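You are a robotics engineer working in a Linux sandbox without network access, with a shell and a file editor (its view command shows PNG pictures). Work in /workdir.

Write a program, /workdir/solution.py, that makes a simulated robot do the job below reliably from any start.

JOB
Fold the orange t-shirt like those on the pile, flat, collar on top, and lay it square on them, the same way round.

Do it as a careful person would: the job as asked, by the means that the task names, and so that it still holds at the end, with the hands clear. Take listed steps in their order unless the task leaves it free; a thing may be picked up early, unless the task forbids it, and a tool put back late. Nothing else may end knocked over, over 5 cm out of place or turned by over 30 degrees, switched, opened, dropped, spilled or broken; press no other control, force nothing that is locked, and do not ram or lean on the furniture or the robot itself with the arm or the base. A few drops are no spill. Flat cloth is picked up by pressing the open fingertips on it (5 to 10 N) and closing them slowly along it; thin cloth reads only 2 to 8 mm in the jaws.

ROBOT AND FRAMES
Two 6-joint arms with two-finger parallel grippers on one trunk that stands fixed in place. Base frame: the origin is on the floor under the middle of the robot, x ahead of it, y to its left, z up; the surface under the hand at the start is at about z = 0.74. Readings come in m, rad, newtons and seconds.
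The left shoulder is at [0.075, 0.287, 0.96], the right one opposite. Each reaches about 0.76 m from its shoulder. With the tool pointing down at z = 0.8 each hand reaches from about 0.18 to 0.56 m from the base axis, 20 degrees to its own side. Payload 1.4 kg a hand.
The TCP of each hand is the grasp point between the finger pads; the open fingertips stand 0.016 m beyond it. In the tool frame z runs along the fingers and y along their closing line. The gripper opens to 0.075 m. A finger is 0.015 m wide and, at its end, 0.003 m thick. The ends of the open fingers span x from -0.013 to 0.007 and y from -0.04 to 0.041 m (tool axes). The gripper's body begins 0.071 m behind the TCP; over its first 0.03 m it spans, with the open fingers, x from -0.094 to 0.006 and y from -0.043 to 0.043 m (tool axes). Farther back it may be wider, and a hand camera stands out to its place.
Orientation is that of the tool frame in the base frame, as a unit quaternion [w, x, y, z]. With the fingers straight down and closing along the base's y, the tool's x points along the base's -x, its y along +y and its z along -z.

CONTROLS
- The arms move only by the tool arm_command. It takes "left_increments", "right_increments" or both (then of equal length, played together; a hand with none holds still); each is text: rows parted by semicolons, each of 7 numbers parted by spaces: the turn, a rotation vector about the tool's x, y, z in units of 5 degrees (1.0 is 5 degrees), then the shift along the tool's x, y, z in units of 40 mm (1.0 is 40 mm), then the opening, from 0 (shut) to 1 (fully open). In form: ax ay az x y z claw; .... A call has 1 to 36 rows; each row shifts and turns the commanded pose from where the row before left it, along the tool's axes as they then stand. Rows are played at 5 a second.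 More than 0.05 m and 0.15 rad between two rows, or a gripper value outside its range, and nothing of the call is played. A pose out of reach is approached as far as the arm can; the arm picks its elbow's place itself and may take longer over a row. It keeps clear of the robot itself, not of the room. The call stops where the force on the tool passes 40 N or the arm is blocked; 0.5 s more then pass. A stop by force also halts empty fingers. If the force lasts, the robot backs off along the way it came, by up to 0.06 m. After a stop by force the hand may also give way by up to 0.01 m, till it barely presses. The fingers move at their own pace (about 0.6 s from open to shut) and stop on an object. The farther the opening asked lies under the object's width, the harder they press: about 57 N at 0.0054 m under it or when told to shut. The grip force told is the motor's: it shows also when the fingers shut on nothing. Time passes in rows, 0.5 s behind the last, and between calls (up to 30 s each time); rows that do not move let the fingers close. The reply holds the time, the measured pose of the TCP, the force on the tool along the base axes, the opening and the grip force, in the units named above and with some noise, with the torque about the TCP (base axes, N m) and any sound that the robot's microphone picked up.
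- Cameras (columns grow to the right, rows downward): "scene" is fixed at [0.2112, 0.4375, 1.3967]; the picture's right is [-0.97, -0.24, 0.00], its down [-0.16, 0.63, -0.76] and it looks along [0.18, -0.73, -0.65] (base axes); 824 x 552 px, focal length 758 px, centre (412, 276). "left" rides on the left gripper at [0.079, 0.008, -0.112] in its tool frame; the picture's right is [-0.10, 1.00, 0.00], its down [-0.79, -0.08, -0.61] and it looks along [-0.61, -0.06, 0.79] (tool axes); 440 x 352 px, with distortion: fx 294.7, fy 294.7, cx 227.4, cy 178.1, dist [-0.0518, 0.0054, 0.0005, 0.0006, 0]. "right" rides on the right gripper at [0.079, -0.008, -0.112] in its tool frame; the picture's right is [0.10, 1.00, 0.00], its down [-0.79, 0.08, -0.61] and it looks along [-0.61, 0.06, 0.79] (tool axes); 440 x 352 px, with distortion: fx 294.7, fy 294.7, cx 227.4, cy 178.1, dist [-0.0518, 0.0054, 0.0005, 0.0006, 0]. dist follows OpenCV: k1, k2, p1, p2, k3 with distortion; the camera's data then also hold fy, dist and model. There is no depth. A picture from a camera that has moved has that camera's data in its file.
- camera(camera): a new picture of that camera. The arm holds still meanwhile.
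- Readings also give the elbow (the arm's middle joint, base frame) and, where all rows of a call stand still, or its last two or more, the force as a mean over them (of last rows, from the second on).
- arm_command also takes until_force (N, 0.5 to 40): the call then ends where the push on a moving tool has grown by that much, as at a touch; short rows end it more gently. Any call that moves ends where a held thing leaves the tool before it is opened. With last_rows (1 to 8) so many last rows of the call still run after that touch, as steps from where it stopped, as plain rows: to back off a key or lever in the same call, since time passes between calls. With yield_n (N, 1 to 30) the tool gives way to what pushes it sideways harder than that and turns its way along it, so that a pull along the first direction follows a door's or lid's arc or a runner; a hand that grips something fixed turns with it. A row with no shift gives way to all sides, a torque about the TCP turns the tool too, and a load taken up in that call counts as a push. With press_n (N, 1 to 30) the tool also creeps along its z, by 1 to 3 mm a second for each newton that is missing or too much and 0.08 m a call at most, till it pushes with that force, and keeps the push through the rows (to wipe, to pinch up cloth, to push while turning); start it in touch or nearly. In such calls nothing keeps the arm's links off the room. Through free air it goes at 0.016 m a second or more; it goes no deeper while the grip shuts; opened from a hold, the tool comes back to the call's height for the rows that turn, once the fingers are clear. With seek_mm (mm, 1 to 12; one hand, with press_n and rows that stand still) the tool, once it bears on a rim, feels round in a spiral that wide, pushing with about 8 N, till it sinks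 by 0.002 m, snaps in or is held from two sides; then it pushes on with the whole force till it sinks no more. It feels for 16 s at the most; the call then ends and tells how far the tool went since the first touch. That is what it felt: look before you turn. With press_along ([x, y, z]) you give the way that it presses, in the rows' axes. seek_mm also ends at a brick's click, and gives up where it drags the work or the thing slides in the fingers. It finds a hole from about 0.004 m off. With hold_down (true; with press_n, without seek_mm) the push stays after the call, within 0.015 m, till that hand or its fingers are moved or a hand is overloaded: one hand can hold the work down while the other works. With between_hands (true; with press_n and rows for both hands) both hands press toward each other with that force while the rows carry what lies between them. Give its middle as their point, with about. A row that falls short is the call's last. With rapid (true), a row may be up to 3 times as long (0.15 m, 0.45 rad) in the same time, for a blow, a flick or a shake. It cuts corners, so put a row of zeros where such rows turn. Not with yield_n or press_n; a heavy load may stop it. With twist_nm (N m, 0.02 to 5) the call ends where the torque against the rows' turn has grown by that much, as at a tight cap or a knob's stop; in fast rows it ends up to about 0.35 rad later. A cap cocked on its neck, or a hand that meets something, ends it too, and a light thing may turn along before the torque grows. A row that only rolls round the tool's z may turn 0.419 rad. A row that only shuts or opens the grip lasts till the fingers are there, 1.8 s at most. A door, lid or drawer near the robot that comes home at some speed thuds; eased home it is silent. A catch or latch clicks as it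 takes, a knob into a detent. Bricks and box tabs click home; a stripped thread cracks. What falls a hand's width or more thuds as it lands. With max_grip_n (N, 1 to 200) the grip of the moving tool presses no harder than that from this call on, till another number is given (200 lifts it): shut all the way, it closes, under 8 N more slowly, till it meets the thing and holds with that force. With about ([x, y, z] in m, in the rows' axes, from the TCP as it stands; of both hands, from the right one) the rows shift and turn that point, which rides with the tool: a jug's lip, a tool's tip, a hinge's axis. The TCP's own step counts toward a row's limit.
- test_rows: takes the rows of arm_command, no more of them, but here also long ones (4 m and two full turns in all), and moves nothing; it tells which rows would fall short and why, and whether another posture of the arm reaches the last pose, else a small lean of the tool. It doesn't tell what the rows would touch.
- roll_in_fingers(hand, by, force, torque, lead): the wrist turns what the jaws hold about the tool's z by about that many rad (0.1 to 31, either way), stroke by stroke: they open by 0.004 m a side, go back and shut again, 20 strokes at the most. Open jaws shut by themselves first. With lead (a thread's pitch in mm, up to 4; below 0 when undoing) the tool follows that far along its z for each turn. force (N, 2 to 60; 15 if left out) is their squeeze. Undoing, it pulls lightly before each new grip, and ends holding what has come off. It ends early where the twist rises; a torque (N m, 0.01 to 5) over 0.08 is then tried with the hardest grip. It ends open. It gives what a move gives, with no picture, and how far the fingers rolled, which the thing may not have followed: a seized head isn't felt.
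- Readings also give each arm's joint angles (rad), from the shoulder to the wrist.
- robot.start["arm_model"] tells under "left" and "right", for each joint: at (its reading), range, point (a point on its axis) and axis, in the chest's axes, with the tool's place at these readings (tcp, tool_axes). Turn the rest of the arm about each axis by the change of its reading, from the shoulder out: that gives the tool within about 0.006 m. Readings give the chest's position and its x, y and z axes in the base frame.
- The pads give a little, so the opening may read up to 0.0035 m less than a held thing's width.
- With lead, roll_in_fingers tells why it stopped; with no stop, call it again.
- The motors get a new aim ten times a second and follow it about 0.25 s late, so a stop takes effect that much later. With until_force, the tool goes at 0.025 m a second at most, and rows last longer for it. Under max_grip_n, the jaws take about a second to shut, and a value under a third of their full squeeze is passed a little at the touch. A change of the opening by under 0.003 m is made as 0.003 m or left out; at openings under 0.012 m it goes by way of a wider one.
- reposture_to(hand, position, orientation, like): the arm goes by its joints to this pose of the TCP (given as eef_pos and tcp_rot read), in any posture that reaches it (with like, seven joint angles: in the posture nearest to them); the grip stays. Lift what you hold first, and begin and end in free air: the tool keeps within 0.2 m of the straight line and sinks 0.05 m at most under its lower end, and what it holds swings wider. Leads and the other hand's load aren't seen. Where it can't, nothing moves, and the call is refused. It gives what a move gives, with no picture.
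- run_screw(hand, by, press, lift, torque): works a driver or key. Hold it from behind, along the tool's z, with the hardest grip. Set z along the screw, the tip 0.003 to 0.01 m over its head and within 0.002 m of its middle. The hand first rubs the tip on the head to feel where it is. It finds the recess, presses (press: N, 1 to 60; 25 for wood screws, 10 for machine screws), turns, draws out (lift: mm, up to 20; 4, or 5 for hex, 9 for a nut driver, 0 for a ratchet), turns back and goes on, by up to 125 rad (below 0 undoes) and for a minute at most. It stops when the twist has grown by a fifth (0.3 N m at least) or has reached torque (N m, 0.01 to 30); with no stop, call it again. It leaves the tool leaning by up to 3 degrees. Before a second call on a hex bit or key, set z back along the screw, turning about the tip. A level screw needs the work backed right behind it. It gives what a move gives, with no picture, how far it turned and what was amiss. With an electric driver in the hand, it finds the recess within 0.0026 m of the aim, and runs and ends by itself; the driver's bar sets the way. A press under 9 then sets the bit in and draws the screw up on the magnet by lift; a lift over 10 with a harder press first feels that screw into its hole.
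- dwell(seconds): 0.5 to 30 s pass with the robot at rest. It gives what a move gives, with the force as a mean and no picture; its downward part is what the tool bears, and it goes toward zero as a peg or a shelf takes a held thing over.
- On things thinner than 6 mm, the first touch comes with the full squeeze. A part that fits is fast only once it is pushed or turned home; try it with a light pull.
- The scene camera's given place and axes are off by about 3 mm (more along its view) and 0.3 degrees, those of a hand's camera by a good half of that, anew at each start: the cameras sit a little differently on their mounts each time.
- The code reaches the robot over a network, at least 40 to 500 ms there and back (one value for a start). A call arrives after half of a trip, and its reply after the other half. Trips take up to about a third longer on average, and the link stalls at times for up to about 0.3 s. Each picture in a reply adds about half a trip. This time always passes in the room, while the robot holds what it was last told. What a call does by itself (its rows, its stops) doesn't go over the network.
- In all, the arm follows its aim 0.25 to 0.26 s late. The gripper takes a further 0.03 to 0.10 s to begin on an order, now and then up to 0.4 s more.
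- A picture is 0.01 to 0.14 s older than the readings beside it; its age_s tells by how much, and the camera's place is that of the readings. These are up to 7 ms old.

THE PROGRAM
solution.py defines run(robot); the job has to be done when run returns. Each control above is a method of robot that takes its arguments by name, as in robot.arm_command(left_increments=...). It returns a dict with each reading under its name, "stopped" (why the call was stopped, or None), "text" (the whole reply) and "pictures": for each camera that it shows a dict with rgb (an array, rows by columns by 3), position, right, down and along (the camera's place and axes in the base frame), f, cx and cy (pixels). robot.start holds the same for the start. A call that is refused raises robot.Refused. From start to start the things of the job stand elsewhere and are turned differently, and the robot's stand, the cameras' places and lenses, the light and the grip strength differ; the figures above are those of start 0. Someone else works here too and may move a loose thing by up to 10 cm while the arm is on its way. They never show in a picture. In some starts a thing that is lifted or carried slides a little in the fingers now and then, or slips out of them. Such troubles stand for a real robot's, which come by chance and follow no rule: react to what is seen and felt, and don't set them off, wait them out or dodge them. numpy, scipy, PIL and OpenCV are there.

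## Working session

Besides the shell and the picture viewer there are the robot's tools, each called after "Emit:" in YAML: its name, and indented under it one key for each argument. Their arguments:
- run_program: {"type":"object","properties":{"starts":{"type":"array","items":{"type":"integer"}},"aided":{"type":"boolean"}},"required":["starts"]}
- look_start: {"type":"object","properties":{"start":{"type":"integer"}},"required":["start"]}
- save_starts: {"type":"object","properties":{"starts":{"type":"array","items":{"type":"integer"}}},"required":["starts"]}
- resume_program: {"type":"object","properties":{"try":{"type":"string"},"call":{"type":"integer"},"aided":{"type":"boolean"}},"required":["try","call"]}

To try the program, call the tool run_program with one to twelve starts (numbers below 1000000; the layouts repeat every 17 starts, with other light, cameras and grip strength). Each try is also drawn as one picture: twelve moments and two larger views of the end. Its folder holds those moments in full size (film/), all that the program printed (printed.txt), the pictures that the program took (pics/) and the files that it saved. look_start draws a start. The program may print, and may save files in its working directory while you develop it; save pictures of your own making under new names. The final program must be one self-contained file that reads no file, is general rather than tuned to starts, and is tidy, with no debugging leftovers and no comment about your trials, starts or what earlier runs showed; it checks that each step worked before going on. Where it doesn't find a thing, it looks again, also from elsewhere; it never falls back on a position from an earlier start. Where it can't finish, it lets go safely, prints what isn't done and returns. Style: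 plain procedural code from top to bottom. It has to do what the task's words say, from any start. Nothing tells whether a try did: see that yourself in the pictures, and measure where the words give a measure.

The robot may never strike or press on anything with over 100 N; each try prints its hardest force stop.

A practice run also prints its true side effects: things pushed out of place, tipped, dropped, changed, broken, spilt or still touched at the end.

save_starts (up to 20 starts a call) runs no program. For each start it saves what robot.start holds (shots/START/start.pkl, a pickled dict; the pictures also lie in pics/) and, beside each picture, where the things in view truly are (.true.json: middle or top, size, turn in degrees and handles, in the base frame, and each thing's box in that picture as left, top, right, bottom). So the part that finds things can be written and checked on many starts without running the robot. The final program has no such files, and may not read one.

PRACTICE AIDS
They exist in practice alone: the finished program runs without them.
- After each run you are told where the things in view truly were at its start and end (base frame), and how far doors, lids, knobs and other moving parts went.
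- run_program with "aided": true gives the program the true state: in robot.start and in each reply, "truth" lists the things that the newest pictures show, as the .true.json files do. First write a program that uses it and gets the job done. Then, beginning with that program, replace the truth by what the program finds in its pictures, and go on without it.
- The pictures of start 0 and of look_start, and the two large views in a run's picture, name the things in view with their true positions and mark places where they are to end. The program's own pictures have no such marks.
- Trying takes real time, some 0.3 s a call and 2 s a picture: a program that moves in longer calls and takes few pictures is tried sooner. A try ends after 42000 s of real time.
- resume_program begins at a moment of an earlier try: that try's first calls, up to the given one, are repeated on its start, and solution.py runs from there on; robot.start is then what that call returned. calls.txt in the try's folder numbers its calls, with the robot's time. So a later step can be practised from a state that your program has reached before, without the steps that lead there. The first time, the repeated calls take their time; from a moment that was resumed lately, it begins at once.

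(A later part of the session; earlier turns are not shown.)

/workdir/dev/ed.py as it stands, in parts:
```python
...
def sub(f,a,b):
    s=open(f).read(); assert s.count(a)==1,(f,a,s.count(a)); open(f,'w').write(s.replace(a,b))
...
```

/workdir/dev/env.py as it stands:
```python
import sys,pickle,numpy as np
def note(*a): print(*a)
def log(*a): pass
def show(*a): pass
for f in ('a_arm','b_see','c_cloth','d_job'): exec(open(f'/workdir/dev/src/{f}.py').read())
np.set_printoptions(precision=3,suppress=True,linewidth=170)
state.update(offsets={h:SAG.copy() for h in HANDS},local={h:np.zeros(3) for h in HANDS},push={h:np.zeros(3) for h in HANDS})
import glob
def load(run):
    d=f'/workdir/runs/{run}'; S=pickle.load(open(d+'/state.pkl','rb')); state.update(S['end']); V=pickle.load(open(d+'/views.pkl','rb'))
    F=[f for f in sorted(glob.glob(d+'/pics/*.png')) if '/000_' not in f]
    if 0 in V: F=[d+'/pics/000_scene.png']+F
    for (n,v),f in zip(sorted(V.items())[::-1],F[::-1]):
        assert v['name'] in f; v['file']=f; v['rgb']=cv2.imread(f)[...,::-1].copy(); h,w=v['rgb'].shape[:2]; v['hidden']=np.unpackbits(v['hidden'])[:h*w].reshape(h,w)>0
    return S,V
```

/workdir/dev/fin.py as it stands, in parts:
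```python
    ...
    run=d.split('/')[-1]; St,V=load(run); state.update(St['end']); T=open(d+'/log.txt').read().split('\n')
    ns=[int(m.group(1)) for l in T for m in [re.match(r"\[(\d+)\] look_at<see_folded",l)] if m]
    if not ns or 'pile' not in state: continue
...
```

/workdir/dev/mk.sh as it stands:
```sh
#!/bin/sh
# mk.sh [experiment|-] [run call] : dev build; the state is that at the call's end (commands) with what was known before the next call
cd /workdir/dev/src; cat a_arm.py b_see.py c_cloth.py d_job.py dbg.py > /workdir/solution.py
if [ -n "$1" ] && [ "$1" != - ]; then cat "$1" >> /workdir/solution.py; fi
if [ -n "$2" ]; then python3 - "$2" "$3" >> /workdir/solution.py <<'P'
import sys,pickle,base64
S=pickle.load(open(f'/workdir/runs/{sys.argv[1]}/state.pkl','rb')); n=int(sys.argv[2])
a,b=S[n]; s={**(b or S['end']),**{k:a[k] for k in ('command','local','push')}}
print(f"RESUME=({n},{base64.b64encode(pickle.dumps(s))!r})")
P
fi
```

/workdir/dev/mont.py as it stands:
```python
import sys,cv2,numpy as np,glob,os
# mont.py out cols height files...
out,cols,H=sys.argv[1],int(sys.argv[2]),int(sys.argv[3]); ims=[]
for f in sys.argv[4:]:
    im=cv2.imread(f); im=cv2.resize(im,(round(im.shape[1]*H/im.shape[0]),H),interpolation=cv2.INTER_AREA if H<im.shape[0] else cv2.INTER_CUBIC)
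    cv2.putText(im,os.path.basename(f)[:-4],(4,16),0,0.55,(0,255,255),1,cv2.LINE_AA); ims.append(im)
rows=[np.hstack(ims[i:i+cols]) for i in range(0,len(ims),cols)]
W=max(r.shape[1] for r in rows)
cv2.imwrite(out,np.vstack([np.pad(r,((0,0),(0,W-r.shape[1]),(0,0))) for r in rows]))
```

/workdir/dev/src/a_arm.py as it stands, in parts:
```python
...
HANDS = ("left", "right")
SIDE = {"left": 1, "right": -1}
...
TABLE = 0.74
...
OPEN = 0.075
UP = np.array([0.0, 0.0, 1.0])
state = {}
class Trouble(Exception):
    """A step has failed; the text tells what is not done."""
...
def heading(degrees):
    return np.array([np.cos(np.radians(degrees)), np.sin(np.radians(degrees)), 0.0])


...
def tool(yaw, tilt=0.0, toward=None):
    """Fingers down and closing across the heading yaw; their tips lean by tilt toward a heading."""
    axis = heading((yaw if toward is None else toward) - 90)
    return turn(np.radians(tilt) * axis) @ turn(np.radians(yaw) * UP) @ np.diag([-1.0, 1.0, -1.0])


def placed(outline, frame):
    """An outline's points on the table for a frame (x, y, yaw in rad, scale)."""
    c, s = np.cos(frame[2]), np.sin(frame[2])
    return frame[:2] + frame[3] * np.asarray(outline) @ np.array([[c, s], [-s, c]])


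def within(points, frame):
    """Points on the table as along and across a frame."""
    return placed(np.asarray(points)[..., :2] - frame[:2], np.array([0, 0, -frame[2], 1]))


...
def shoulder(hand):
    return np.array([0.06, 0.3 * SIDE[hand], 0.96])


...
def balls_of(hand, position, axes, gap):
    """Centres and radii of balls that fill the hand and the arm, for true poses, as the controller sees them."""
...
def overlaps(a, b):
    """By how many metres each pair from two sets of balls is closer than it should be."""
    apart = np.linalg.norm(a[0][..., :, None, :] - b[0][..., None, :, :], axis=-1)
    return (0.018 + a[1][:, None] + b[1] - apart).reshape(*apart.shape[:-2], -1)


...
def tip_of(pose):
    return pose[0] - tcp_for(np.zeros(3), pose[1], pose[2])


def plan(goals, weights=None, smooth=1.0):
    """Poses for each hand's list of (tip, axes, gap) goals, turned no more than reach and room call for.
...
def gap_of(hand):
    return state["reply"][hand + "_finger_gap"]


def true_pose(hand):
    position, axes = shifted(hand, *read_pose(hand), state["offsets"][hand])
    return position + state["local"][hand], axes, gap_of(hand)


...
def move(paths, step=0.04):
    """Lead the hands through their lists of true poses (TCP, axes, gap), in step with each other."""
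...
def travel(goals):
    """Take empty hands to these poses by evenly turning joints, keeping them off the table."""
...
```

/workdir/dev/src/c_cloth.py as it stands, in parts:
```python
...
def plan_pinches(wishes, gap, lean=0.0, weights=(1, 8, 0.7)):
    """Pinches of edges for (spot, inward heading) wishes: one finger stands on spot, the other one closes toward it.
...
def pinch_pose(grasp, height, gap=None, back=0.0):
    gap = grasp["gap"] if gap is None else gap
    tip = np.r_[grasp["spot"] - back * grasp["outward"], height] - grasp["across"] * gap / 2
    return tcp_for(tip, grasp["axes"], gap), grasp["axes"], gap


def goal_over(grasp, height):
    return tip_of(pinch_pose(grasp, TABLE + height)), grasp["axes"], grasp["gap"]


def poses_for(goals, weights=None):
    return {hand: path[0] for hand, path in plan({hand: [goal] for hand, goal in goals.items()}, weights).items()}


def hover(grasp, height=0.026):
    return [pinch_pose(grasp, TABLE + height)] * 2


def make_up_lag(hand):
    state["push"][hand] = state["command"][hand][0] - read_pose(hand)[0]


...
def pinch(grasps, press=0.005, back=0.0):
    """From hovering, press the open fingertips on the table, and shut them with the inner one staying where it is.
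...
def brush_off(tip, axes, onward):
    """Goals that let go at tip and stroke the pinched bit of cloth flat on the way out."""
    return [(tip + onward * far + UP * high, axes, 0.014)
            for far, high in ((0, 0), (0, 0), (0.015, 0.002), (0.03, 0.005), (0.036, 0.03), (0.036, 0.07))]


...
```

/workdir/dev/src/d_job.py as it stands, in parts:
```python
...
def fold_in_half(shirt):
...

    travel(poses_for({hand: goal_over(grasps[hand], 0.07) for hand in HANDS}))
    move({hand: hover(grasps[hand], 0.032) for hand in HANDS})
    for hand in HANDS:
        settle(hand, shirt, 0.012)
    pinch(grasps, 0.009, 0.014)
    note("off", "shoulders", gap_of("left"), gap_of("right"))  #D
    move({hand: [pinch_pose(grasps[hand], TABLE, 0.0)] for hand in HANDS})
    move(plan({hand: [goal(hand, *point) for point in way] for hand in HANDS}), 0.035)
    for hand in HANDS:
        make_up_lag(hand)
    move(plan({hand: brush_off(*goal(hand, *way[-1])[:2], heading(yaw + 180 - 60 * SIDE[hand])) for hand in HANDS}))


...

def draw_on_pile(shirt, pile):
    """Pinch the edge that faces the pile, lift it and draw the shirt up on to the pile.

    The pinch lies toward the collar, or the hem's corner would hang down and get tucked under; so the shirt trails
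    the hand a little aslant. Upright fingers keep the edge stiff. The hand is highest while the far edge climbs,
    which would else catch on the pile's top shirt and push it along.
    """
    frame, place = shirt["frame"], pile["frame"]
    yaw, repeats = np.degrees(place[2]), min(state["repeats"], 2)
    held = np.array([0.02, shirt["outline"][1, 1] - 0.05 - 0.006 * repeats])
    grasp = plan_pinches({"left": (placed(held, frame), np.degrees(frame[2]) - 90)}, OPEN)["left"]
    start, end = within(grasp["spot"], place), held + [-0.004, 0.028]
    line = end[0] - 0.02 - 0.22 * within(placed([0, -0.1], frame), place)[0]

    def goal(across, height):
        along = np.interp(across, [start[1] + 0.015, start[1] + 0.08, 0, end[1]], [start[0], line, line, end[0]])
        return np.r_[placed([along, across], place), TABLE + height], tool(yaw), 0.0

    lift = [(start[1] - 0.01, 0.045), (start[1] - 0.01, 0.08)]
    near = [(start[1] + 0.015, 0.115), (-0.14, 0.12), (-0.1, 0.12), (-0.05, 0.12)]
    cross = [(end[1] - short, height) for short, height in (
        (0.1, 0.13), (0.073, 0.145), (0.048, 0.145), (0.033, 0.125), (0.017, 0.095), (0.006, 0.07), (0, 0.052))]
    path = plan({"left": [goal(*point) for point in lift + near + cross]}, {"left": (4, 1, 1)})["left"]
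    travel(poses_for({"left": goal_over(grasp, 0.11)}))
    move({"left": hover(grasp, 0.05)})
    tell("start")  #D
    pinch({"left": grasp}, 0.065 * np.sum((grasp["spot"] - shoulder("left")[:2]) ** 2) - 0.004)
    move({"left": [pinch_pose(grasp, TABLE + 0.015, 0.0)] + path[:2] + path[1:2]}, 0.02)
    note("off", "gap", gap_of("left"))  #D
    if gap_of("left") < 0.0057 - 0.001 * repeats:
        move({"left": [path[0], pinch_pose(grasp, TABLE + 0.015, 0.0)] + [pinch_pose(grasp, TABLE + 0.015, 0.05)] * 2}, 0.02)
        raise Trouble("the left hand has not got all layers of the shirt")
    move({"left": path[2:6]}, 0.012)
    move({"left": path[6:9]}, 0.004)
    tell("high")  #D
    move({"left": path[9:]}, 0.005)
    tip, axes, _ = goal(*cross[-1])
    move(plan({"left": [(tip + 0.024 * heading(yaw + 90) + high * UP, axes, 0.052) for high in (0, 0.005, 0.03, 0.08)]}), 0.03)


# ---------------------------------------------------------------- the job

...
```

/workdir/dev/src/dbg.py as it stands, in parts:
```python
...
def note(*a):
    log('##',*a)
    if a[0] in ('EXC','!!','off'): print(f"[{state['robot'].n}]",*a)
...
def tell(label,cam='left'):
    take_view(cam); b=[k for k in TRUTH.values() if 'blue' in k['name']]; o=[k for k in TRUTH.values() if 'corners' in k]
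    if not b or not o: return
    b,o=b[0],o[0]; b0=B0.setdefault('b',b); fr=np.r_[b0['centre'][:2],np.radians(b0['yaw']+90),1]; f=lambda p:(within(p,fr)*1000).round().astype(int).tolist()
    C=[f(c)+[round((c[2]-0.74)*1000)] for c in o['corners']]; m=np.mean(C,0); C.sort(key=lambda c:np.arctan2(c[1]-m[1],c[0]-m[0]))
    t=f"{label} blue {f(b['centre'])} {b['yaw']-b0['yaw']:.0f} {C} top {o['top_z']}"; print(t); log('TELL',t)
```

```bash
cd /workdir/runs; grep -h -B6 -A4 "meet" 061_start48/log.txt 061_start35/log.txt | cut -c1-330; cd ../dev; cat > /tmp/t.py <<'E'
from env import *
for run in ('061_start48','061_start35','061_start21','061_start34','061_start47'):
    L=pickle.load(open(f'/workdir/runs/{run}/log.pkl','rb')); S=pickle.load(open(f'/workdir/runs/{run}/state.pkl','rb'))
    for n,tag,r,c in L[:]:
        if tag.startswith('fold_in_half') and 'left_eef_pos' in r:
            state.update(S[n][0]); state['reply']=r
            B={h:balls_of(h,*true_pose(h)) for h in HANDS}; o=overlaps(B['left'],B['right']); k=o.argmax(); m=len(B['left'][1])
            print(run,n,round(o.max(),3),divmod(k,m),[tip_of(true_pose(h)).round(3) for h in HANDS],r['stopped'])
E
python3 /tmp/t.py 2>&1 || (cp /tmp/t.py t30.py; python3 t30.py)
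```

```text
[68] fold_in_half<attempt<fold t=133.0 w=1289 n=1 l tip=[0.648 0.07  0.744] err=[ 5. -2.  6.] F=[-5.  2.  1.] gap=0.0029 gf=59
[68] fold_in_half<attempt<fold t=133.0 w=1289 n=1 r tip=[ 0.65  -0.061  0.745] err=[7. 1. 8.] F=[-5. -2.  2.] gap=0.0026 gf=59
[69] fold_in_half<attempt<fold t=138.3 w=1486 n=22 l tip=[0.258 0.09  0.761] err=[1. 5. 1.] F=[-0. -0.  1.] gap=0.0029 gf=59
[69] fold_in_half<attempt<fold t=138.3 w=1486 n=22 r tip=[ 0.26  -0.074  0.766] err=[ 1. -5.  5.] F=[ 0. -1.  0.] gap=0.0023 gf=59
[70] fold_in_half<attempt<fold t=140.1 w=1534 n=8 l tip=[0.256 0.083 0.759] err=[ 18. -26. -70.] F=[ 3. -2. -1.] gap=0.0078 gf=0
[70] fold_in_half<attempt<fold t=140.1 w=1534 n=8 r tip=[ 0.26  -0.066  0.761] err=[ 21.  28. -64.] F=[-1. -0.  1.] gap=0.009 gf=0
## !! ['left hand out of reach, approached as far as the arm can: row 2 (row 2: the arm would meet the other arm; short by 0.003 m and 0.122 rad)']
[71] let_go<attempt<fold t=141.0 w=1554 n=5 l tip=[0.256 0.083 0.759] err=[ -0.   0. -30.] F=[ 2. -2. -2.] gap=0.0078 gf=0
## !! ['left hand out of reach, approached as far as the arm can: row 1 (row 1: the arm would meet the other arm; short by 0.004 m and 0.0 rad)']
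[72] let_go<attempt<fold t=142.5 w=1582 n=3 l tip=[0.256 0.083 0.758] err=[ -0.   0. -90.] F=[0. 2. 0.] gap=0.0299 gf=0
## !! ['left hand out of reach, approached as far as the arm can: row 1 (row 1: the arm would meet the other arm; short by 0.03 m and 0.0 rad)']
[73] let_go<attempt<fold t=144.4 w=1611 n=5 r tip=[ 0.262 -0.064  0.787] err=[ 2.  2. -4.] F=[-1.  1. -2.] gap=0.0302 gf=0
[74] let_go<attempt<fold t=145.5 w=1627 n=2 r tip=[ 0.265 -0.063  0.847] err=[ 5.  3. -4.] F=[-2.  1. -1.] gap=0.0302 gf=0
[75] travel<park<let_go t=150.5 w=1658 n=20 l tip=[0.3   0.454 0.928] err=[ 3.  2. -3.] F=[ 0.  0. -2.] gap=0.0751 gf=0
[75] travel<park<let_go t=150.5 w=1658 n=20 r tip=[ 0.294 -0.447  0.929] err=[-1.  0. -3.] F=[ 1. -1. -2.] gap=0.0745 gf=0
--
[96] fold_in_half<attempt<fold t=222.7 w=1775 n=1 l tip=[0.644 0.024 0.755] err=[ 5. -2.  7.] F=[-4.  2.  2.] gap=0.0029 gf=49
[96] fold_in_half<attempt<fold t=222.7 w=1775 n=1 r tip=[ 0.645 -0.074  0.752] err=[7. 2. 7.] F=[-4. -2.  0.] gap=0.004 gf=52
[97] fold_in_half<attempt<fold t=228.5 w=1931 n=23 l tip=[0.253 0.041 0.763] err=[4. 0. 1.] F=[-2.  1.  1.] gap=0.0027 gf=48
[97] fold_in_half<attempt<fold t=228.5 w=1931 n=23 r tip=[ 0.247 -0.068  0.762] err=[ 2. -3.  2.] F=[-0. -1.  2.] gap=0.0039 gf=52
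[98] fold_in_half<attempt<fold t=230.5 w=1969 n=8 l tip=[0.25  0.04  0.763] err=[ 25. -32. -68.] F=[-2.  0.  1.] gap=0.0095 gf=0
[98] fold_in_half<attempt<fold t=230.5 w=1969 n=8 r tip=[ 0.242 -0.064  0.76 ] err=[ 21.  28. -69.] F=[1. 0. 1.] gap=0.0091 gf=1
## !! ['left hand out of reach, approached as far as the arm can: row 2 (row 2: the arm would meet the other arm; short by 0.001 m and 0.105 rad)', 'right hand out of reach, approached as far as the arm can: row 2 (row 2: the arm would meet the other arm; short by 0.001 m and 0.052 rad)']
[99] let_go<attempt<fold t=232.6 w=2004 n=5 l tip=[0.251 0.038 0.79 ] err=[ 2. -2. -3.] F=[-0. -0. -2.] gap=0.0295 gf=0
[100] let_go<attempt<fold t=234.1 w=2028 n=2 l tip=[0.253 0.036 0.849] err=[ 4. -4. -3.] F=[ 0. -0. -0.] gap=0.0295 gf=0
[101] let_go<attempt<fold t=236.3 w=2067 n=5 r tip=[ 0.246 -0.062  0.787] err=[ 3.  3. -2.] F=[-0. -1. -1.] gap=0.0301 gf=0
[102] let_go<attempt<fold t=237.7 w=2072 n=2 r tip=[ 0.245 -0.064  0.829] err=[  2.   2. -20.] F=[-0.  0. -1.] gap=0.0301 gf=0
## !! ['right hand out of reach, approached as far as the arm can: row 2 (row 2: the arm would meet the other arm; short by 0.018 m and 0.0 rad)']
[103] travel<park<let_go t=242.8 w=2075 n=20 l tip=[0.313 0.454 0.931] err=[ 0.  0. -3.] F=[ 0.  0. -2.] gap=0.0749 gf=0
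[103] travel<park<let_go t=242.8 w=2075 n=20 r tip=[ 0.317 -0.45   0.912] err=[  3.   2. -20.] F=[-0. -0. -1.] gap=0.0749 gf=0
[104] travel<look_at<look_with_both t=246.2 w=2077 n=12 l tip=[0.379 0.001 1.093] err=[ 6.  2. -1.] F=[-3.  2. -3.] gap=0.0749 gf=0
[105] look_at<look_with_both<see_unfolded camera {'camera': 'left'} w=2078
Traceback (most recent call last):
  File "/tmp/t.py", line 1, in <module>
    from env import *
ModuleNotFoundError: No module named 'env'
061_start48 63 -0.053 (np.int64(4), np.int64(9)) [array([0.662, 0.087, 0.774]), array([ 0.665, -0.091,  0.775])] None
061_start48 68 0.003 (np.int64(4), np.int64(9)) [array([0.651, 0.064, 0.746]), array([ 0.654, -0.068,  0.748])] None
061_start48 69 -0.001 (np.int64(9), np.int64(4)) [array([0.26 , 0.08 , 0.761]), array([ 0.262, -0.074,  0.765])] None
061_start48 70 0.036 (np.int64(9), np.int64(4)) [array([0.258, 0.073, 0.758]), array([ 0.263, -0.067,  0.76 ])] None
061_start35 91 -0.033 (np.int64(4), np.int64(9)) [array([0.654, 0.046, 0.774]), array([ 0.65 , -0.099,  0.775])] None
061_start35 96 -0.001 (np.int64(4), np.int64(9)) [array([0.638, 0.023, 0.747]), array([ 0.64 , -0.076,  0.747])] None
061_start35 97 0.003 (np.int64(9), np.int64(4)) [array([0.248, 0.044, 0.761]), array([ 0.244, -0.072,  0.762])] None
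061_start35 98 0.023 (np.int64(9), np.int64(4)) [array([0.245, 0.043, 0.761]), array([ 0.24 , -0.069,  0.759])] None
061_start21 84 -0.05 (np.int64(4), np.int64(9)) [array([0.688, 0.095, 0.774]), array([ 0.69 , -0.071,  0.77 ])] None
061_start21 89 -0.014 (np.int64(4), np.int64(9)) [array([0.678, 0.072, 0.746]), array([ 0.675, -0.048,  0.746])] None
061_start21 90 -0.001 (np.int64(9), np.int64(2)) [array([0.279, 0.091, 0.76 ]), array([ 0.278, -0.044,  0.762])] None
061_start21 91 0.0 (np.int64(9), np.int64(4)) [array([0.268, 0.121, 0.827]), array([ 0.267, -0.068,  0.827])] None
061_start34 61 -0.041 (np.int64(4), np.int64(9)) [array([0.66 , 0.071, 0.773]), array([ 0.655, -0.102,  0.773])] None
061_start34 67 -0.011 (np.int64(4), np.int64(9)) [array([0.649, 0.047, 0.746]), array([ 0.645, -0.078,  0.745])] None
061_start34 68 0.001 (np.int64(9), np.int64(4)) [array([0.257, 0.073, 0.76 ]), array([ 0.251, -0.067,  0.763])] None
061_start34 69 -0.015 (np.int64(9), np.int64(4)) [array([0.241, 0.098, 0.828]), array([ 0.237, -0.089,  0.826])] None
061_start47 75 -0.051 (np.int64(4), np.int64(9)) [array([0.686, 0.079, 0.77 ]), array([ 0.689, -0.086,  0.771])] None
061_start47 80 -0.031 (np.int64(4), np.int64(9)) [array([0.674, 0.06 , 0.745]), array([ 0.676, -0.063,  0.746])] None
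061_start47 81 -0.0 (np.int64(9), np.int64(4)) [array([0.282, 0.072, 0.762]), array([ 0.284, -0.061,  0.765])] None
061_start47 82 -0.019 (np.int64(9), np.int64(4)) [array([0.275, 0.101, 0.825]), array([ 0.274, -0.09 ,  0.825])] None
```

```bash
cd /workdir/dev; sed -i 's/look_at<see_folded",l)\] if m\]/look_at<see_folded",l)] if m]/' fin.py; python3 fin.py /tmp/m.png 480 '064*' '063*' '061_start42' '061_start21' '061_start33' '061_start37'
```

```text
(no output)
```

View /tmp/m.png

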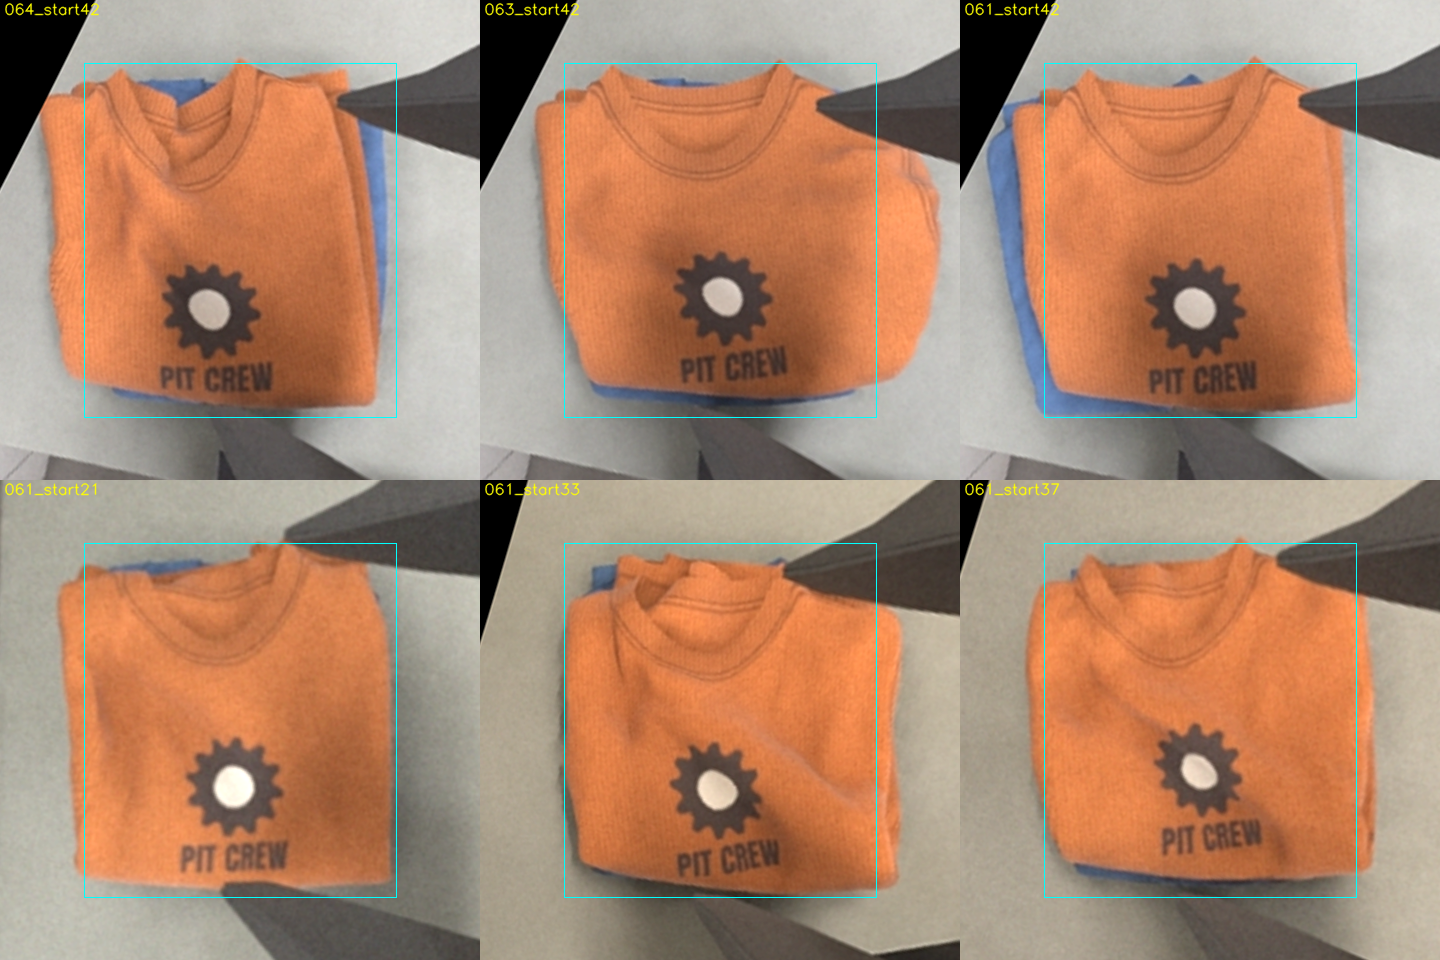

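```bash
cd /workdir/dev; cp -r src old/src_061; cat ed.py; cat > /tmp/e.py <<'E'
import sys; sys.path.insert(0,'/workdir/dev')
from ed import *
sub(D,'''    move(plan({hand: [goal(hand, *point) for point in way] for hand in HANDS}), 0.035)
    for hand in HANDS:
        make_up_lag(hand)
    move(plan({hand: brush_off(*goal(hand, *way[-1])[:2], heading(yaw + 180 - 60 * SIDE[hand])) for hand in HANDS}))
''','''    paths = plan({hand: [goal(hand, *point) for point in way]
                  + brush_off(*goal(hand, *way[-1])[:2], heading(yaw + 180 - 60 * SIDE[hand])) for hand in HANDS})
    move({hand: path[:len(way)] for hand, path in paths.items()}, 0.035)
    for hand in HANDS:
        make_up_lag(hand)
    move({hand: path[len(way):] for hand, path in paths.items()})
''')
s=open(D).read(); a=s.index('def draw_on_pile'); b=s.index('# ---------------------------------------------------------------- the job')
s=s[:a]+'''def draw_on_pile(shirt, pile):
    """Pinch the edge that faces the pile, draw the shirt steeply up on to the pile and lay it down about its far edge.

    At a flatter slope the shirt would push the pile along, and hanging free it would fall open. The pinch lies
    toward the collar, or the hem's corner would get tucked under; so the shirt trails the hand a little aslant.
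    """
    frame, place, half = shirt["frame"], pile["frame"], shirt["outline"][1, 1]
    yaw, repeats = np.degrees(place[2]), min(state["repeats"], 2)
    held = np.array([0.02, half - 0.052 - 0.005 * repeats])
    grasp = plan_pinches({"left": (placed(held, frame), np.degrees(frame[2]) - 90)}, OPEN, 2.5)["left"]
    start, radius = within(grasp["spot"], place), half + held[1] + 0.01
    line = held[0] - 0.016 - 0.22 * within(placed([0, -0.1], frame), place)[0]

    def goal(across, height, lean=0):
        along = np.interp(across, [start[1] + 0.015, start[1] + 0.08, 0, 0.07], [start[0], line, line, held[0] - 0.006])
        return np.r_[placed([along, across], place), TABLE + height], tool(yaw, lean, yaw + 90), 0.0

    lay = [(drawn - half + radius * np.cos(np.radians(slope)), 0.045 + radius * np.sin(np.radians(slope)), lean)
           for slope, drawn, lean in ((57, -0.008, 15), (50, -0.006, 12), (40, -0.001, 6), (30, 0.004, 0),
                                      (18, 0.008, 0), (8, 0.009, 0), (2, 0.009, 0))]
    top = lay[0]
    lift = [(start[1] - 0.01, 0.045), (start[1] - 0.01, 0.08)]
    near = [(start[1] + 0.005, 0.115, 6), (-0.17, top[1] - 0.048, 12), (-0.1, top[1] - 0.033, 15), (top[0] - 0.035, top[1] - 0.028, 15)]
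    path = plan({"left": [goal(*point) for point in lift + near + lay]}, {"left": (4, 1, 1)})["left"]
    travel(poses_for({"left": goal_over(grasp, 0.11)}))
    move({"left": hover(grasp, 0.05)})
    tell("start")  #D
    pinch({"left": grasp}, 0.065 * np.sum((grasp["spot"] - shoulder("left")[:2]) ** 2) - 0.004)
    move({"left": [pinch_pose(grasp, TABLE + 0.015, 0.0)] + path[:2] + path[1:2]}, 0.02)
    note("off", "gap", gap_of("left"))  #D
    if gap_of("left") < 0.0057 - 0.001 * repeats:
        move({"left": [path[0], pinch_pose(grasp, TABLE + 0.015, 0.0)] + [pinch_pose(grasp, TABLE + 0.015, 0.05)] * 2}, 0.02)
        raise Trouble("the left hand has not got all layers of the shirt")
    move({"left": path[2:6]}, 0.012)
    move({"left": path[6:8]}, 0.005)
    tell("high")  #D
    move({"left": path[8:]}, 0.006)
    tip, axes, _ = goal(*lay[-1])
    move(plan({"left": [(tip + 0.024 * heading(yaw + 90) + high * UP, axes, 0.052) for high in (0, 0.005, 0.03, 0.08)]}), 0.03)


'''+s[b:]
open(D,'w').write(s)
E
python3 /tmp/e.py; ./mk.sh; time python3 fake.py 2>&1 | tail -20 | cut -c1-200
```

```text
A,B,C,D,G=('/workdir/dev/src/'+k for k in('a_arm.py','b_see.py','c_cloth.py','d_job.py','dbg.py'))
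def sub(f,a,b):
    s=open(f).read(); assert s.count(a)==1,(f,a,s.count(a)); open(f,'w').write(s.replace(a,b))
def between(f,a,b,new):
    s=open(f).read(); i=s.index(a); j=s.index(b,i) if b else len(s); open(f,'w').write(s[:i]+new+s[j:])
0 folded t=208 {}
1 folded t=205 {}
2 folded t=199 {}
3 folded t=207 {'r1': (0.005, 42)}
4 folded t=220 {'r1': (0.005, 20), 'wall': (0.005, 105)}
5 folded t=205 {}
6 folded t=206 {}
7 folded t=202 {}
8 folded t=199 {}
9 folded t=199 {'r1': (0.004, 40)}
10 folded t=225 {}
11 folded t=201 {'r1': (0.004, 42)}
12 folded t=204 {}
13 folded t=207 {'r1': (0.005, 42)}
14 folded t=205 {}
15 folded t=208 {'r1': (0.005, 20)}
16 folded t=206 {}
real	1m45.876s
user	1m55.620s
sys	0m1.012s
```

```bash
cd /workdir/dev; ./mk.sh; grep -c "slope, drawn" ../solution.py; python3 -m py_compile ../solution.py && echo ok
```

```text
1
ok
```

Emit:
run_program:
  starts: [22,33,34,35,36,40,42,44,46,47,48,49]
  aided: true

```text
start 22: the program ran to its end; ended at 231 s after 103 calls; force stops 0; side effects: none; picture: runs/065_start22/film.png
truly, at the start (base frame, m): orange t-shirt middle [0.437, -0.114, 0.742], its own corners (two of the hem, then the upper outer ends) [[0.185, -0.307, 0.742], [0.17, 0.058, 0.742], [0.552, 0.166, 0.743], [0.575, -0.383, 0.743]], the middle of its top edge [0.661, -0.105, 0.742], 100% lying open; folded blue t-shirt middle [0.362, 0.375, 0.771], turned -90.0 degrees; folded grey t-shirt middle [0.362, 0.376, 0.75], turned -92.0 degrees
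truly, at the end (base frame, m): orange t-shirt middle [0.36, 0.369, 0.794], its own corners (two of the hem, then the upper outer ends) [[0.464, 0.423, 0.784], [0.479, 0.322, 0.79], [0.398, 0.398, 0.787], [0.323, 0.378, 0.788]], the middle of its top edge [0.468, 0.379, 0.794], 26% lying open; folded blue t-shirt middle [0.36, 0.388, 0.771], turned -87.0 degrees; folded grey t-shirt middle [0.362, 0.376, 0.75], turned -92.0 degrees
[68] off shoulders 0.0034 0.0027
[79] off [ -0.052  -0.099 178.145]
[86] off [0.016 0.005 0.982]
start blue [0, 0] 0 [[-87, -374, 15], [145, -368, 5], [137, -170, 8], [-95, -173, 18]] top 0.775
[94] off gap 0.0076
high blue [-2, 13] 3 [[-103, -128, 39], [120, -106, 19], [67, 43, 139], [-93, 44, 149]] top 0.949
[101] off pile [-0.001 -0.002  2.957] [0.218 0.215]
end blue [-2, 13] 3 [[-100, -115, 46], [118, -103, 21], [96, 80, 82], [-93, 97, 50]] top 0.831

start 33: the program ran to its end; ended at 250 s after 102 calls; force stops 0; side effects: none; picture: runs/065_start33/film.png
truly, at the start (base frame, m): orange t-shirt middle [0.457, -0.112, 0.742], its own corners (two of the hem, then the upper outer ends) [[0.193, -0.289, 0.742], [0.201, 0.075, 0.742], [0.589, 0.159, 0.743], [0.578, -0.389, 0.742]], the middle of its top edge [0.681, -0.117, 0.742], 100% lying open; folded blue t-shirt middle [0.356, 0.334, 0.771], turned -98.0 degrees; folded grey t-shirt middle [0.357, 0.328, 0.75], turned -100.0 degrees
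truly, at the end (base frame, m): orange t-shirt middle [0.345, 0.327, 0.792], its own corners (two of the hem, then the upper outer ends) [[0.468, 0.351, 0.799], [0.474, 0.245, 0.775], [0.381, 0.337, 0.79], [0.33, 0.313, 0.787]], the middle of its top edge [0.444, 0.319, 0.787], 27% lying open; folded blue t-shirt middle [0.352, 0.36, 0.771], turned -96.0 degrees; folded grey t-shirt middle [0.356, 0.328, 0.75], turned -100.0 degrees
[67] off shoulders 0.0029 0.0038
[78] off [   0.03    -0.053 -168.789]
[85] off [ 0.016 -0.007 -4.098]
start blue [0, 0] 0 [[-109, -373, 18], [129, -392, 12], [140, -201, 3], [-100, -170, 21]] top 0.777
[93] off gap 0.0075
high blue [-8, 25] 2 [[-113, -119, 33], [120, -110, 9], [96, 14, 175], [-81, 58, 131]] top 0.959
[100] off pile [-0.001 -0.005  1.95 ] [0.229 0.21 ]
end blue [-8, 25] 2 [[-112, -108, 50], [118, -115, 8], [105, 95, 52], [-87, 94, 67]] top 0.833

start 34: the program ran to its end; ended at 211 s after 101 calls; force stops 0; side effects: none; picture: runs/065_start34/film.png
truly, at the start (base frame, m): orange t-shirt middle [0.457, -0.049, 0.742], its own corners (two of the hem, then the upper outer ends) [[0.19, -0.221, 0.742], [0.205, 0.144, 0.742], [0.594, 0.221, 0.743], [0.573, -0.328, 0.743]], the middle of its top edge [0.681, -0.057, 0.742], 100% lying open; folded blue t-shirt middle [0.383, 0.349, 0.771], turned -95.0 degrees; folded grey t-shirt middle [0.383, 0.346, 0.75], turned -96.0 degrees
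truly, at the end (base frame, m): orange t-shirt middle [0.379, 0.342, 0.792], its own corners (two of the hem, then the upper outer ends) [[0.479, 0.363, 0.79], [0.489, 0.258, 0.787], [0.41, 0.317, 0.787], [0.395, 0.33, 0.787]], the middle of its top edge [0.491, 0.353, 0.79], 28% lying open; folded blue t-shirt middle [0.38, 0.367, 0.771], turned -92.0 degrees; folded grey t-shirt middle [0.383, 0.346, 0.75], turned -96.0 degrees
[66] off shoulders 0.0026 0.0033
[77] off [  -0.029   -0.073 -173.406]
[84] off [ 0.005 -0.009 -2.067]
start blue [0, 0] 0 [[-105, -379, 12], [118, -392, 12], [130, -193, 11], [-99, -169, 22]] top 0.779
[92] off gap 0.0073
high blue [-5, 18] 3 [[-108, -123, 33], [112, -115, 7], [82, 32, 150], [-80, 50, 159]] top 0.961
[99] off pile [0.003 0.    1.16 ] [0.219 0.228]
end blue [-5, 18] 3 [[-112, -107, 38], [110, -118, 7], [98, 110, 65], [-82, 103, 47]] top 0.833

start 35: the program ran to its end; ended at 259 s after 101 calls; force stops 0; side effects: none; picture: runs/065_start35/film.png
truly, at the start (base frame, m): orange t-shirt middle [0.442, -0.038, 0.742], its own corners (two of the hem, then the upper outer ends) [[0.187, -0.227, 0.742], [0.178, 0.138, 0.742], [0.562, 0.24, 0.743], [0.576, -0.309, 0.743]], the middle of its top edge [0.666, -0.032, 0.742], 100% lying open; folded blue t-shirt middle [0.422, 0.395, 0.771], turned -94.0 degrees; folded grey t-shirt middle [0.422, 0.392, 0.75], turned -96.0 degrees
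truly, at the end (base frame, m): orange t-shirt middle [0.409, 0.393, 0.794], its own corners (two of the hem, then the upper outer ends) [[0.529, 0.411, 0.798], [0.526, 0.32, 0.796], [0.433, 0.427, 0.796], [0.386, 0.379, 0.788]], the middle of its top edge [0.515, 0.392, 0.799], 26% lying open; folded blue t-shirt middle [0.418, 0.411, 0.771], turned -93.0 degrees; folded grey t-shirt middle [0.422, 0.392, 0.75], turned -96.0 degrees
[66] off shoulders 0.0031 0.0036
[77] off [  -0.069   -0.129 -173.824]
[84] off [-0.006 -0.017 -5.606]
start blue [0, 0] 0 [[-148, -385, 8], [83, -421, 5], [115, -217, 11], [-118, -174, 11]] top 0.771
[92] off gap 0.0084
high blue [-5, 16] 1 [[-125, -104, 21], [103, -115, 22], [84, 28, 149], [-86, 57, 156]] top 0.951
[99] off pile [-0.006 -0.003 -2.618] [0.219 0.21 ]
end blue [-5, 16] 1 [[-124, -105, 40], [105, -109, 25], [110, 82, 46], [-98, 106, 48]] top 0.828

start 36: the program ran to its end; ended at 228 s after 102 calls; force stops 0; side effects: none; picture: runs/065_start36/film.png
truly, at the start (base frame, m): orange t-shirt middle [0.436, -0.041, 0.742], its own corners (two of the hem, then the upper outer ends) [[0.176, -0.223, 0.742], [0.177, 0.142, 0.743], [0.563, 0.233, 0.743], [0.562, -0.316, 0.743]], the middle of its top edge [0.66, -0.042, 0.742], 100% lying open; folded blue t-shirt middle [0.388, 0.411, 0.771], turned -61.0 degrees; folded grey t-shirt middle [0.388, 0.412, 0.75], turned -63.0 degrees
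truly, at the end (base frame, m): orange t-shirt middle [0.382, 0.396, 0.79], its own corners (two of the hem, then the upper outer ends) [[0.455, 0.51, 0.792], [0.524, 0.396, 0.787], [0.404, 0.422, 0.786], [0.353, 0.377, 0.786]], the middle of its top edge [0.477, 0.449, 0.788], 29% lying open; folded blue t-shirt middle [0.37, 0.428, 0.771], turned -59.0 degrees
[66] off shoulders 0.0034 0.0032
[77] off [ -0.257  -0.04  151.865]
[84] off [-0.001  0.006  1.52 ]
start blue [0, 0] 0 [[-126, -372, 10], [110, -374, 12], [107, -169, 3], [-123, -175, 9]] top 0.775
[93] off gap 0.0082
high blue [-8, 24] 2 [[-116, -115, 26], [108, -114, 8], [89, 23, 187], [-103, 42, 159]] top 0.942
[100] off pile [-0.006 -0.006  2.291] [0.226 0.215]
end blue [-8, 24] 2 [[-119, -104, 35], [108, -115, 11], [98, 107, 54], [-112, 97, 50]] top 0.817

start 40: the program ran to its end; ended at 249 s after 103 calls; force stops 0; side effects: none; picture: runs/065_start40/film.png
truly, at the start (base frame, m): orange t-shirt middle [0.501, -0.103, 0.742], its own corners (two of the hem, then the upper outer ends) [[0.242, -0.287, 0.742], [0.24, 0.078, 0.743], [0.626, 0.172, 0.743], [0.629, -0.377, 0.743]], the middle of its top edge [0.725, -0.102, 0.742], 100% lying open; folded blue t-shirt middle [0.526, 0.375, 0.771], turned -115.0 degrees; folded grey t-shirt middle [0.527, 0.379, 0.75], turned -116.0 degrees
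truly, at the end (base frame, m): orange t-shirt middle [0.517, 0.369, 0.794], its own corners (two of the hem, then the upper outer ends) [[0.635, 0.372, 0.784], [0.603, 0.255, 0.791], [0.544, 0.364, 0.787], [0.503, 0.382, 0.792]], the middle of its top edge [0.612, 0.341, 0.797], 27% lying open; folded blue t-shirt middle [0.526, 0.375, 0.771], turned -115.0 degrees
[67] off shoulders 0.0029 0.0027
[78] off [  -0.004   -0.132 -154.458]
[85] off [ 0.002 -0.002 -2.936]
start blue [0, 0] 0 [[-116, -382, 11], [117, -396, 11], [127, -194, 9], [-99, -172, 12]] top 0.778
[94] off gap 0.007
high blue [0, 0] 0 [[-110, -126, 36], [116, -114, 24], [85, 32, 141], [-85, 45, 164]] top 0.959
[101] off pile [-0.008 -0.008 -3.84 ] [0.211 0.226]
end blue [0, 0] 0 [[-110, -117, 46], [116, -117, 25], [95, 80, 43], [-100, 100, 63]] top 0.838

start 42: the program ran to its end; ended at 224 s after 102 calls; force stops 0; side effects: none; picture: runs/065_start42/film.png
truly, at the start (base frame, m): orange t-shirt middle [0.452, -0.016, 0.742], its own corners (two of the hem, then the upper outer ends) [[0.175, -0.171, 0.742], [0.212, 0.192, 0.742], [0.606, 0.244, 0.742], [0.55, -0.302, 0.742]], the middle of its top edge [0.675, -0.039, 0.742], 100% lying open; folded blue t-shirt middle [0.303, 0.45, 0.771], turned -76.0 degrees; folded grey t-shirt middle [0.306, 0.457, 0.75], turned -77.0 degrees
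truly, at the end (base frame, m): orange t-shirt middle [0.29, 0.45, 0.795], its own corners (two of the hem, then the upper outer ends) [[0.385, 0.52, 0.784], [0.425, 0.44, 0.79], [0.308, 0.499, 0.794], [0.321, 0.435, 0.787]], the middle of its top edge [0.383, 0.486, 0.788], 26% lying open; folded blue t-shirt middle [0.293, 0.47, 0.771], turned -73.0 degrees
[66] off shoulders 0.0029 0.0032
[77] off [ -0.095  -0.166 159.621]
[84] off [ 0.017 -0.005  7.351]
start blue [0, 0] 0 [[-89, -392, 17], [142, -360, 10], [113, -162, 4], [-114, -194, 26]] top 0.778
[93] off gap 0.0067
high blue [-5, 22] 3 [[-114, -125, 31], [111, -100, 27], [66, 44, 147], [-85, 53, 124]] top 0.957
[100] off pile [-0.015  0.007  4.923] [0.224 0.218]
end blue [-5, 22] 3 [[-114, -106, 52], [112, -96, 29], [74, 116, 68], [-92, 103, 45]] top 0.823

start 44: the program ran to its end; ended at 261 s after 126 calls; force stops 0; side effects: none; picture: runs/065_start44/film.png
truly, at the start (base frame, m): orange t-shirt middle [0.523, -0.108, 0.742], its own corners (two of the hem, then the upper outer ends) [[0.249, -0.268, 0.742], [0.279, 0.095, 0.742], [0.672, 0.155, 0.743], [0.627, -0.392, 0.742]], the middle of its top edge [0.746, -0.126, 0.742], 100% lying open; folded blue t-shirt middle [0.535, 0.381, 0.771], turned -108.0 degrees; folded grey t-shirt middle [0.535, 0.38, 0.75], turned -109.0 degrees
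truly, at the end (base frame, m): orange t-shirt middle [0.526, 0.366, 0.794], its own corners (two of the hem, then the upper outer ends) [[0.628, 0.371, 0.79], [0.635, 0.282, 0.789], [0.536, 0.364, 0.786], [0.521, 0.381, 0.795]], the middle of its top edge [0.629, 0.369, 0.799], 28% lying open; folded blue t-shirt middle [0.535, 0.382, 0.771], turned -107.0 degrees; folded grey t-shirt middle [0.535, 0.38, 0.75], turned -109.0 degrees
[91] off shoulders 0.0028 0.0028
[102] off [  -0.073   -0.151 -159.493]
[109] off [-0.008 -0.003 -1.667]
start blue [0, 0] 0 [[-120, -387, 16], [114, -388, 6], [109, -198, 2], [-115, -172, 11]] top 0.782
[117] off gap 0.006
high blue [0, 1] 1 [[-100, -136, 20], [128, -109, 8], [99, 7, 141], [-83, 44, 139]] top 0.97
[124] off pile [ 0.008 -0.008  2.164] [0.219 0.23 ]
end blue [0, 1] 1 [[-98, -131, 47], [126, -114, 17], [65, 114, 66], [-98, 84, 69]] top 0.824

start 46: the program ran to its end; ended at 221 s after 102 calls; force stops 0; side effects: none; picture: runs/065_start46/film.png
truly, at the start (base frame, m): orange t-shirt middle [0.462, -0.022, 0.742], its own corners (two of the hem, then the upper outer ends) [[0.199, -0.2, 0.742], [0.205, 0.164, 0.743], [0.593, 0.25, 0.743], [0.585, -0.299, 0.743]], the middle of its top edge [0.686, -0.026, 0.742], 100% lying open; folded blue t-shirt middle [0.442, 0.472, 0.771], turned -91.0 degrees; folded grey t-shirt middle [0.442, 0.472, 0.75], turned -93.0 degrees
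truly, at the end (base frame, m): orange t-shirt middle [0.432, 0.465, 0.79], its own corners (two of the hem, then the upper outer ends) [[0.538, 0.513, 0.788], [0.56, 0.399, 0.776], [0.476, 0.452, 0.786], [0.423, 0.459, 0.787]], the middle of its top edge [0.537, 0.487, 0.794], 28% lying open; folded blue t-shirt middle [0.434, 0.493, 0.771], turned -90.0 degrees; folded grey t-shirt middle [0.442, 0.472, 0.75], turned -93.0 degrees
[66] off shoulders 0.0034 0.0039
[77] off [  -0.114   -0.189 -179.424]
[84] off [-0.018 -0.005 -1.051]
start blue [0, 0] 0 [[-127, -389, 28], [99, -387, 9], [96, -182, 11], [-136, -178, 15]] top 0.775
[93] off gap 0.0076
high blue [-8, 21] 1 [[-101, -124, 26], [122, -96, 2], [84, 25, 157], [-114, 40, 163]] top 0.963
[100] off pile [-0.005 -0.004  5.893] [0.218 0.221]
end blue [-8, 21] 1 [[-101, -118, 41], [119, -99, 2], [90, 108, 44], [-122, 93, 49]] top 0.825

start 47: the program ran to its end; ended at 302 s after 148 calls; force stops 0; side effects: none; picture: runs/065_start47/film.png
truly, at the start (base frame, m): orange t-shirt middle [0.542, -0.135, 0.742], its own corners (two of the hem, then the upper outer ends) [[0.253, -0.266, 0.742], [0.321, 0.093, 0.743], [0.717, 0.111, 0.742], [0.615, -0.428, 0.743]], the middle of its top edge [0.762, -0.177, 0.742], 100% lying open; folded blue t-shirt middle [0.427, 0.36, 0.771], turned -117.0 degrees; folded grey t-shirt middle [0.428, 0.365, 0.75], turned -118.0 degrees
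truly, at the end (base frame, m): orange t-shirt middle [0.418, 0.361, 0.797], its own corners (two of the hem, then the upper outer ends) [[0.495, 0.33, 0.791], [0.491, 0.254, 0.793], [0.44, 0.351, 0.786], [0.402, 0.379, 0.786]], the middle of its top edge [0.517, 0.32, 0.788], 27% lying open; folded blue t-shirt middle [0.427, 0.36, 0.771], turned -117.0 degrees
Trying again: the right hand has no hold of the shirt.
[113] off shoulders 0.0032 0.0025
[124] off [   0.057   -0.079 -153.394]
[131] off [ 0.014 -0.012  2.517]
start blue [0, 0] 0 [[-50, -391, 11], [181, -362, 11], [155, -195, 11], [-54, -188, 9]] top 0.778
[139] off gap 0.0074
high blue [0, 0] 0 [[-119, -129, 53], [103, -115, 26], [90, -12, 160], [-90, 46, 152]] top 0.959
[146] off pile [-0.003 -0.005 -5.449] [0.212 0.222]
end blue [0, 0] 0 [[-120, -95, 67], [106, -112, 38], [96, 92, 60], [-88, 106, 65]] top 0.832

start 48: the program ran to its end; ended at 225 s after 102 calls; force stops 0; side effects: none; picture: runs/065_start48/film.png
truly, at the start (base frame, m): orange t-shirt middle [0.443, -0.125, 0.742], its own corners (two of the hem, then the upper outer ends) [[0.194, -0.322, 0.742], [0.173, 0.043, 0.743], [0.554, 0.157, 0.743], [0.585, -0.391, 0.743]], the middle of its top edge [0.667, -0.112, 0.742], 100% lying open; folded blue t-shirt middle [0.461, 0.351, 0.771], turned -99.0 degrees; folded grey t-shirt middle [0.462, 0.345, 0.75], turned -100.0 degrees
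truly, at the end (base frame, m): orange t-shirt middle [0.456, 0.365, 0.796], its own corners (two of the hem, then the upper outer ends) [[0.565, 0.394, 0.788], [0.577, 0.315, 0.792], [0.489, 0.391, 0.798], [0.426, 0.369, 0.786]], the middle of its top edge [0.555, 0.355, 0.801], 26% lying open; folded blue t-shirt middle [0.461, 0.351, 0.771], turned -99.0 degrees; folded grey t-shirt middle [0.462, 0.345, 0.75], turned -100.0 degrees
[67] off shoulders 0.0029 0.0023
[78] off [  -0.08    -0.087 -169.216]
[85] off [-0.014 -0.014 -1.313]
start blue [0, 0] 0 [[-126, -382, 16], [110, -388, 3], [110, -185, 6], [-122, -182, 27]] top 0.776
[93] off gap 0.0078
high blue [0, 0] 0 [[-105, -120, 52], [128, -79, 37], [81, 49, 156], [-87, 48, 163]] top 0.957
[100] off pile [-0.001  0.009 -0.03 ] [0.214 0.209]
end blue [0, 0] 0 [[-105, -89, 56], [128, -81, 39], [97, 105, 39], [-105, 113, 56]] top 0.83

start 49: the program ran to its end; ended at 242 s after 99 calls; force stops 0; side effects: none; picture: runs/065_start49/film.png
truly, at the start (base frame, m): orange t-shirt middle [0.493, -0.005, 0.742], its own corners (two of the hem, then the upper outer ends) [[0.231, -0.184, 0.742], [0.236, 0.181, 0.743], [0.624, 0.267, 0.743], [0.616, -0.282, 0.743]], the middle of its top edge [0.717, -0.009, 0.742], 100% lying open; folded blue t-shirt middle [0.515, 0.451, 0.771], turned -72.0 degrees; folded grey t-shirt middle [0.517, 0.458, 0.75], turned -74.0 degrees
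truly, at the end (base frame, m): orange t-shirt middle [0.514, 0.455, 0.795], its own corners (two of the hem, then the upper outer ends) [[0.6, 0.543, 0.786], [0.656, 0.455, 0.772], [0.541, 0.483, 0.793], [0.524, 0.442, 0.786]], the middle of its top edge [0.605, 0.501, 0.804], 27% lying open; folded blue t-shirt middle [0.503, 0.468, 0.771], turned -70.0 degrees; folded grey t-shirt middle [0.517, 0.458, 0.75], turned -74.0 degrees
[64] off shoulders 0.0034 0.0032
[75] off [ -0.294  -0.104 160.858]
[82] off [-0.017  0.004 -3.38 ]
start blue [0, 0] 0 [[-128, -365, 23], [100, -384, 8], [107, -172, 4], [-122, -164, 27]] top 0.774
[90] off gap 0.0072
high blue [-6, 20] 2 [[-93, -116, 26], [133, -79, 9], [79, 48, 156], [-91, 50, 146]] top 0.958
[97] off pile [0.002 0.003 5.861] [0.22  0.215]
end blue [-6, 20] 2 [[-88, -111, 52], [131, -78, 13], [95, 113, 43], [-102, 98, 53]] top 0.83
```

```bash
cd /workdir/dev; python3 fin.py /tmp/m.png 375 '065*'; python3 mont.py /tmp/n.png 4 300 $(for r in ../runs/065*; do ls $r/pics/*left.png | tail -3 | head -1; done)
```

```text
(no output)
```

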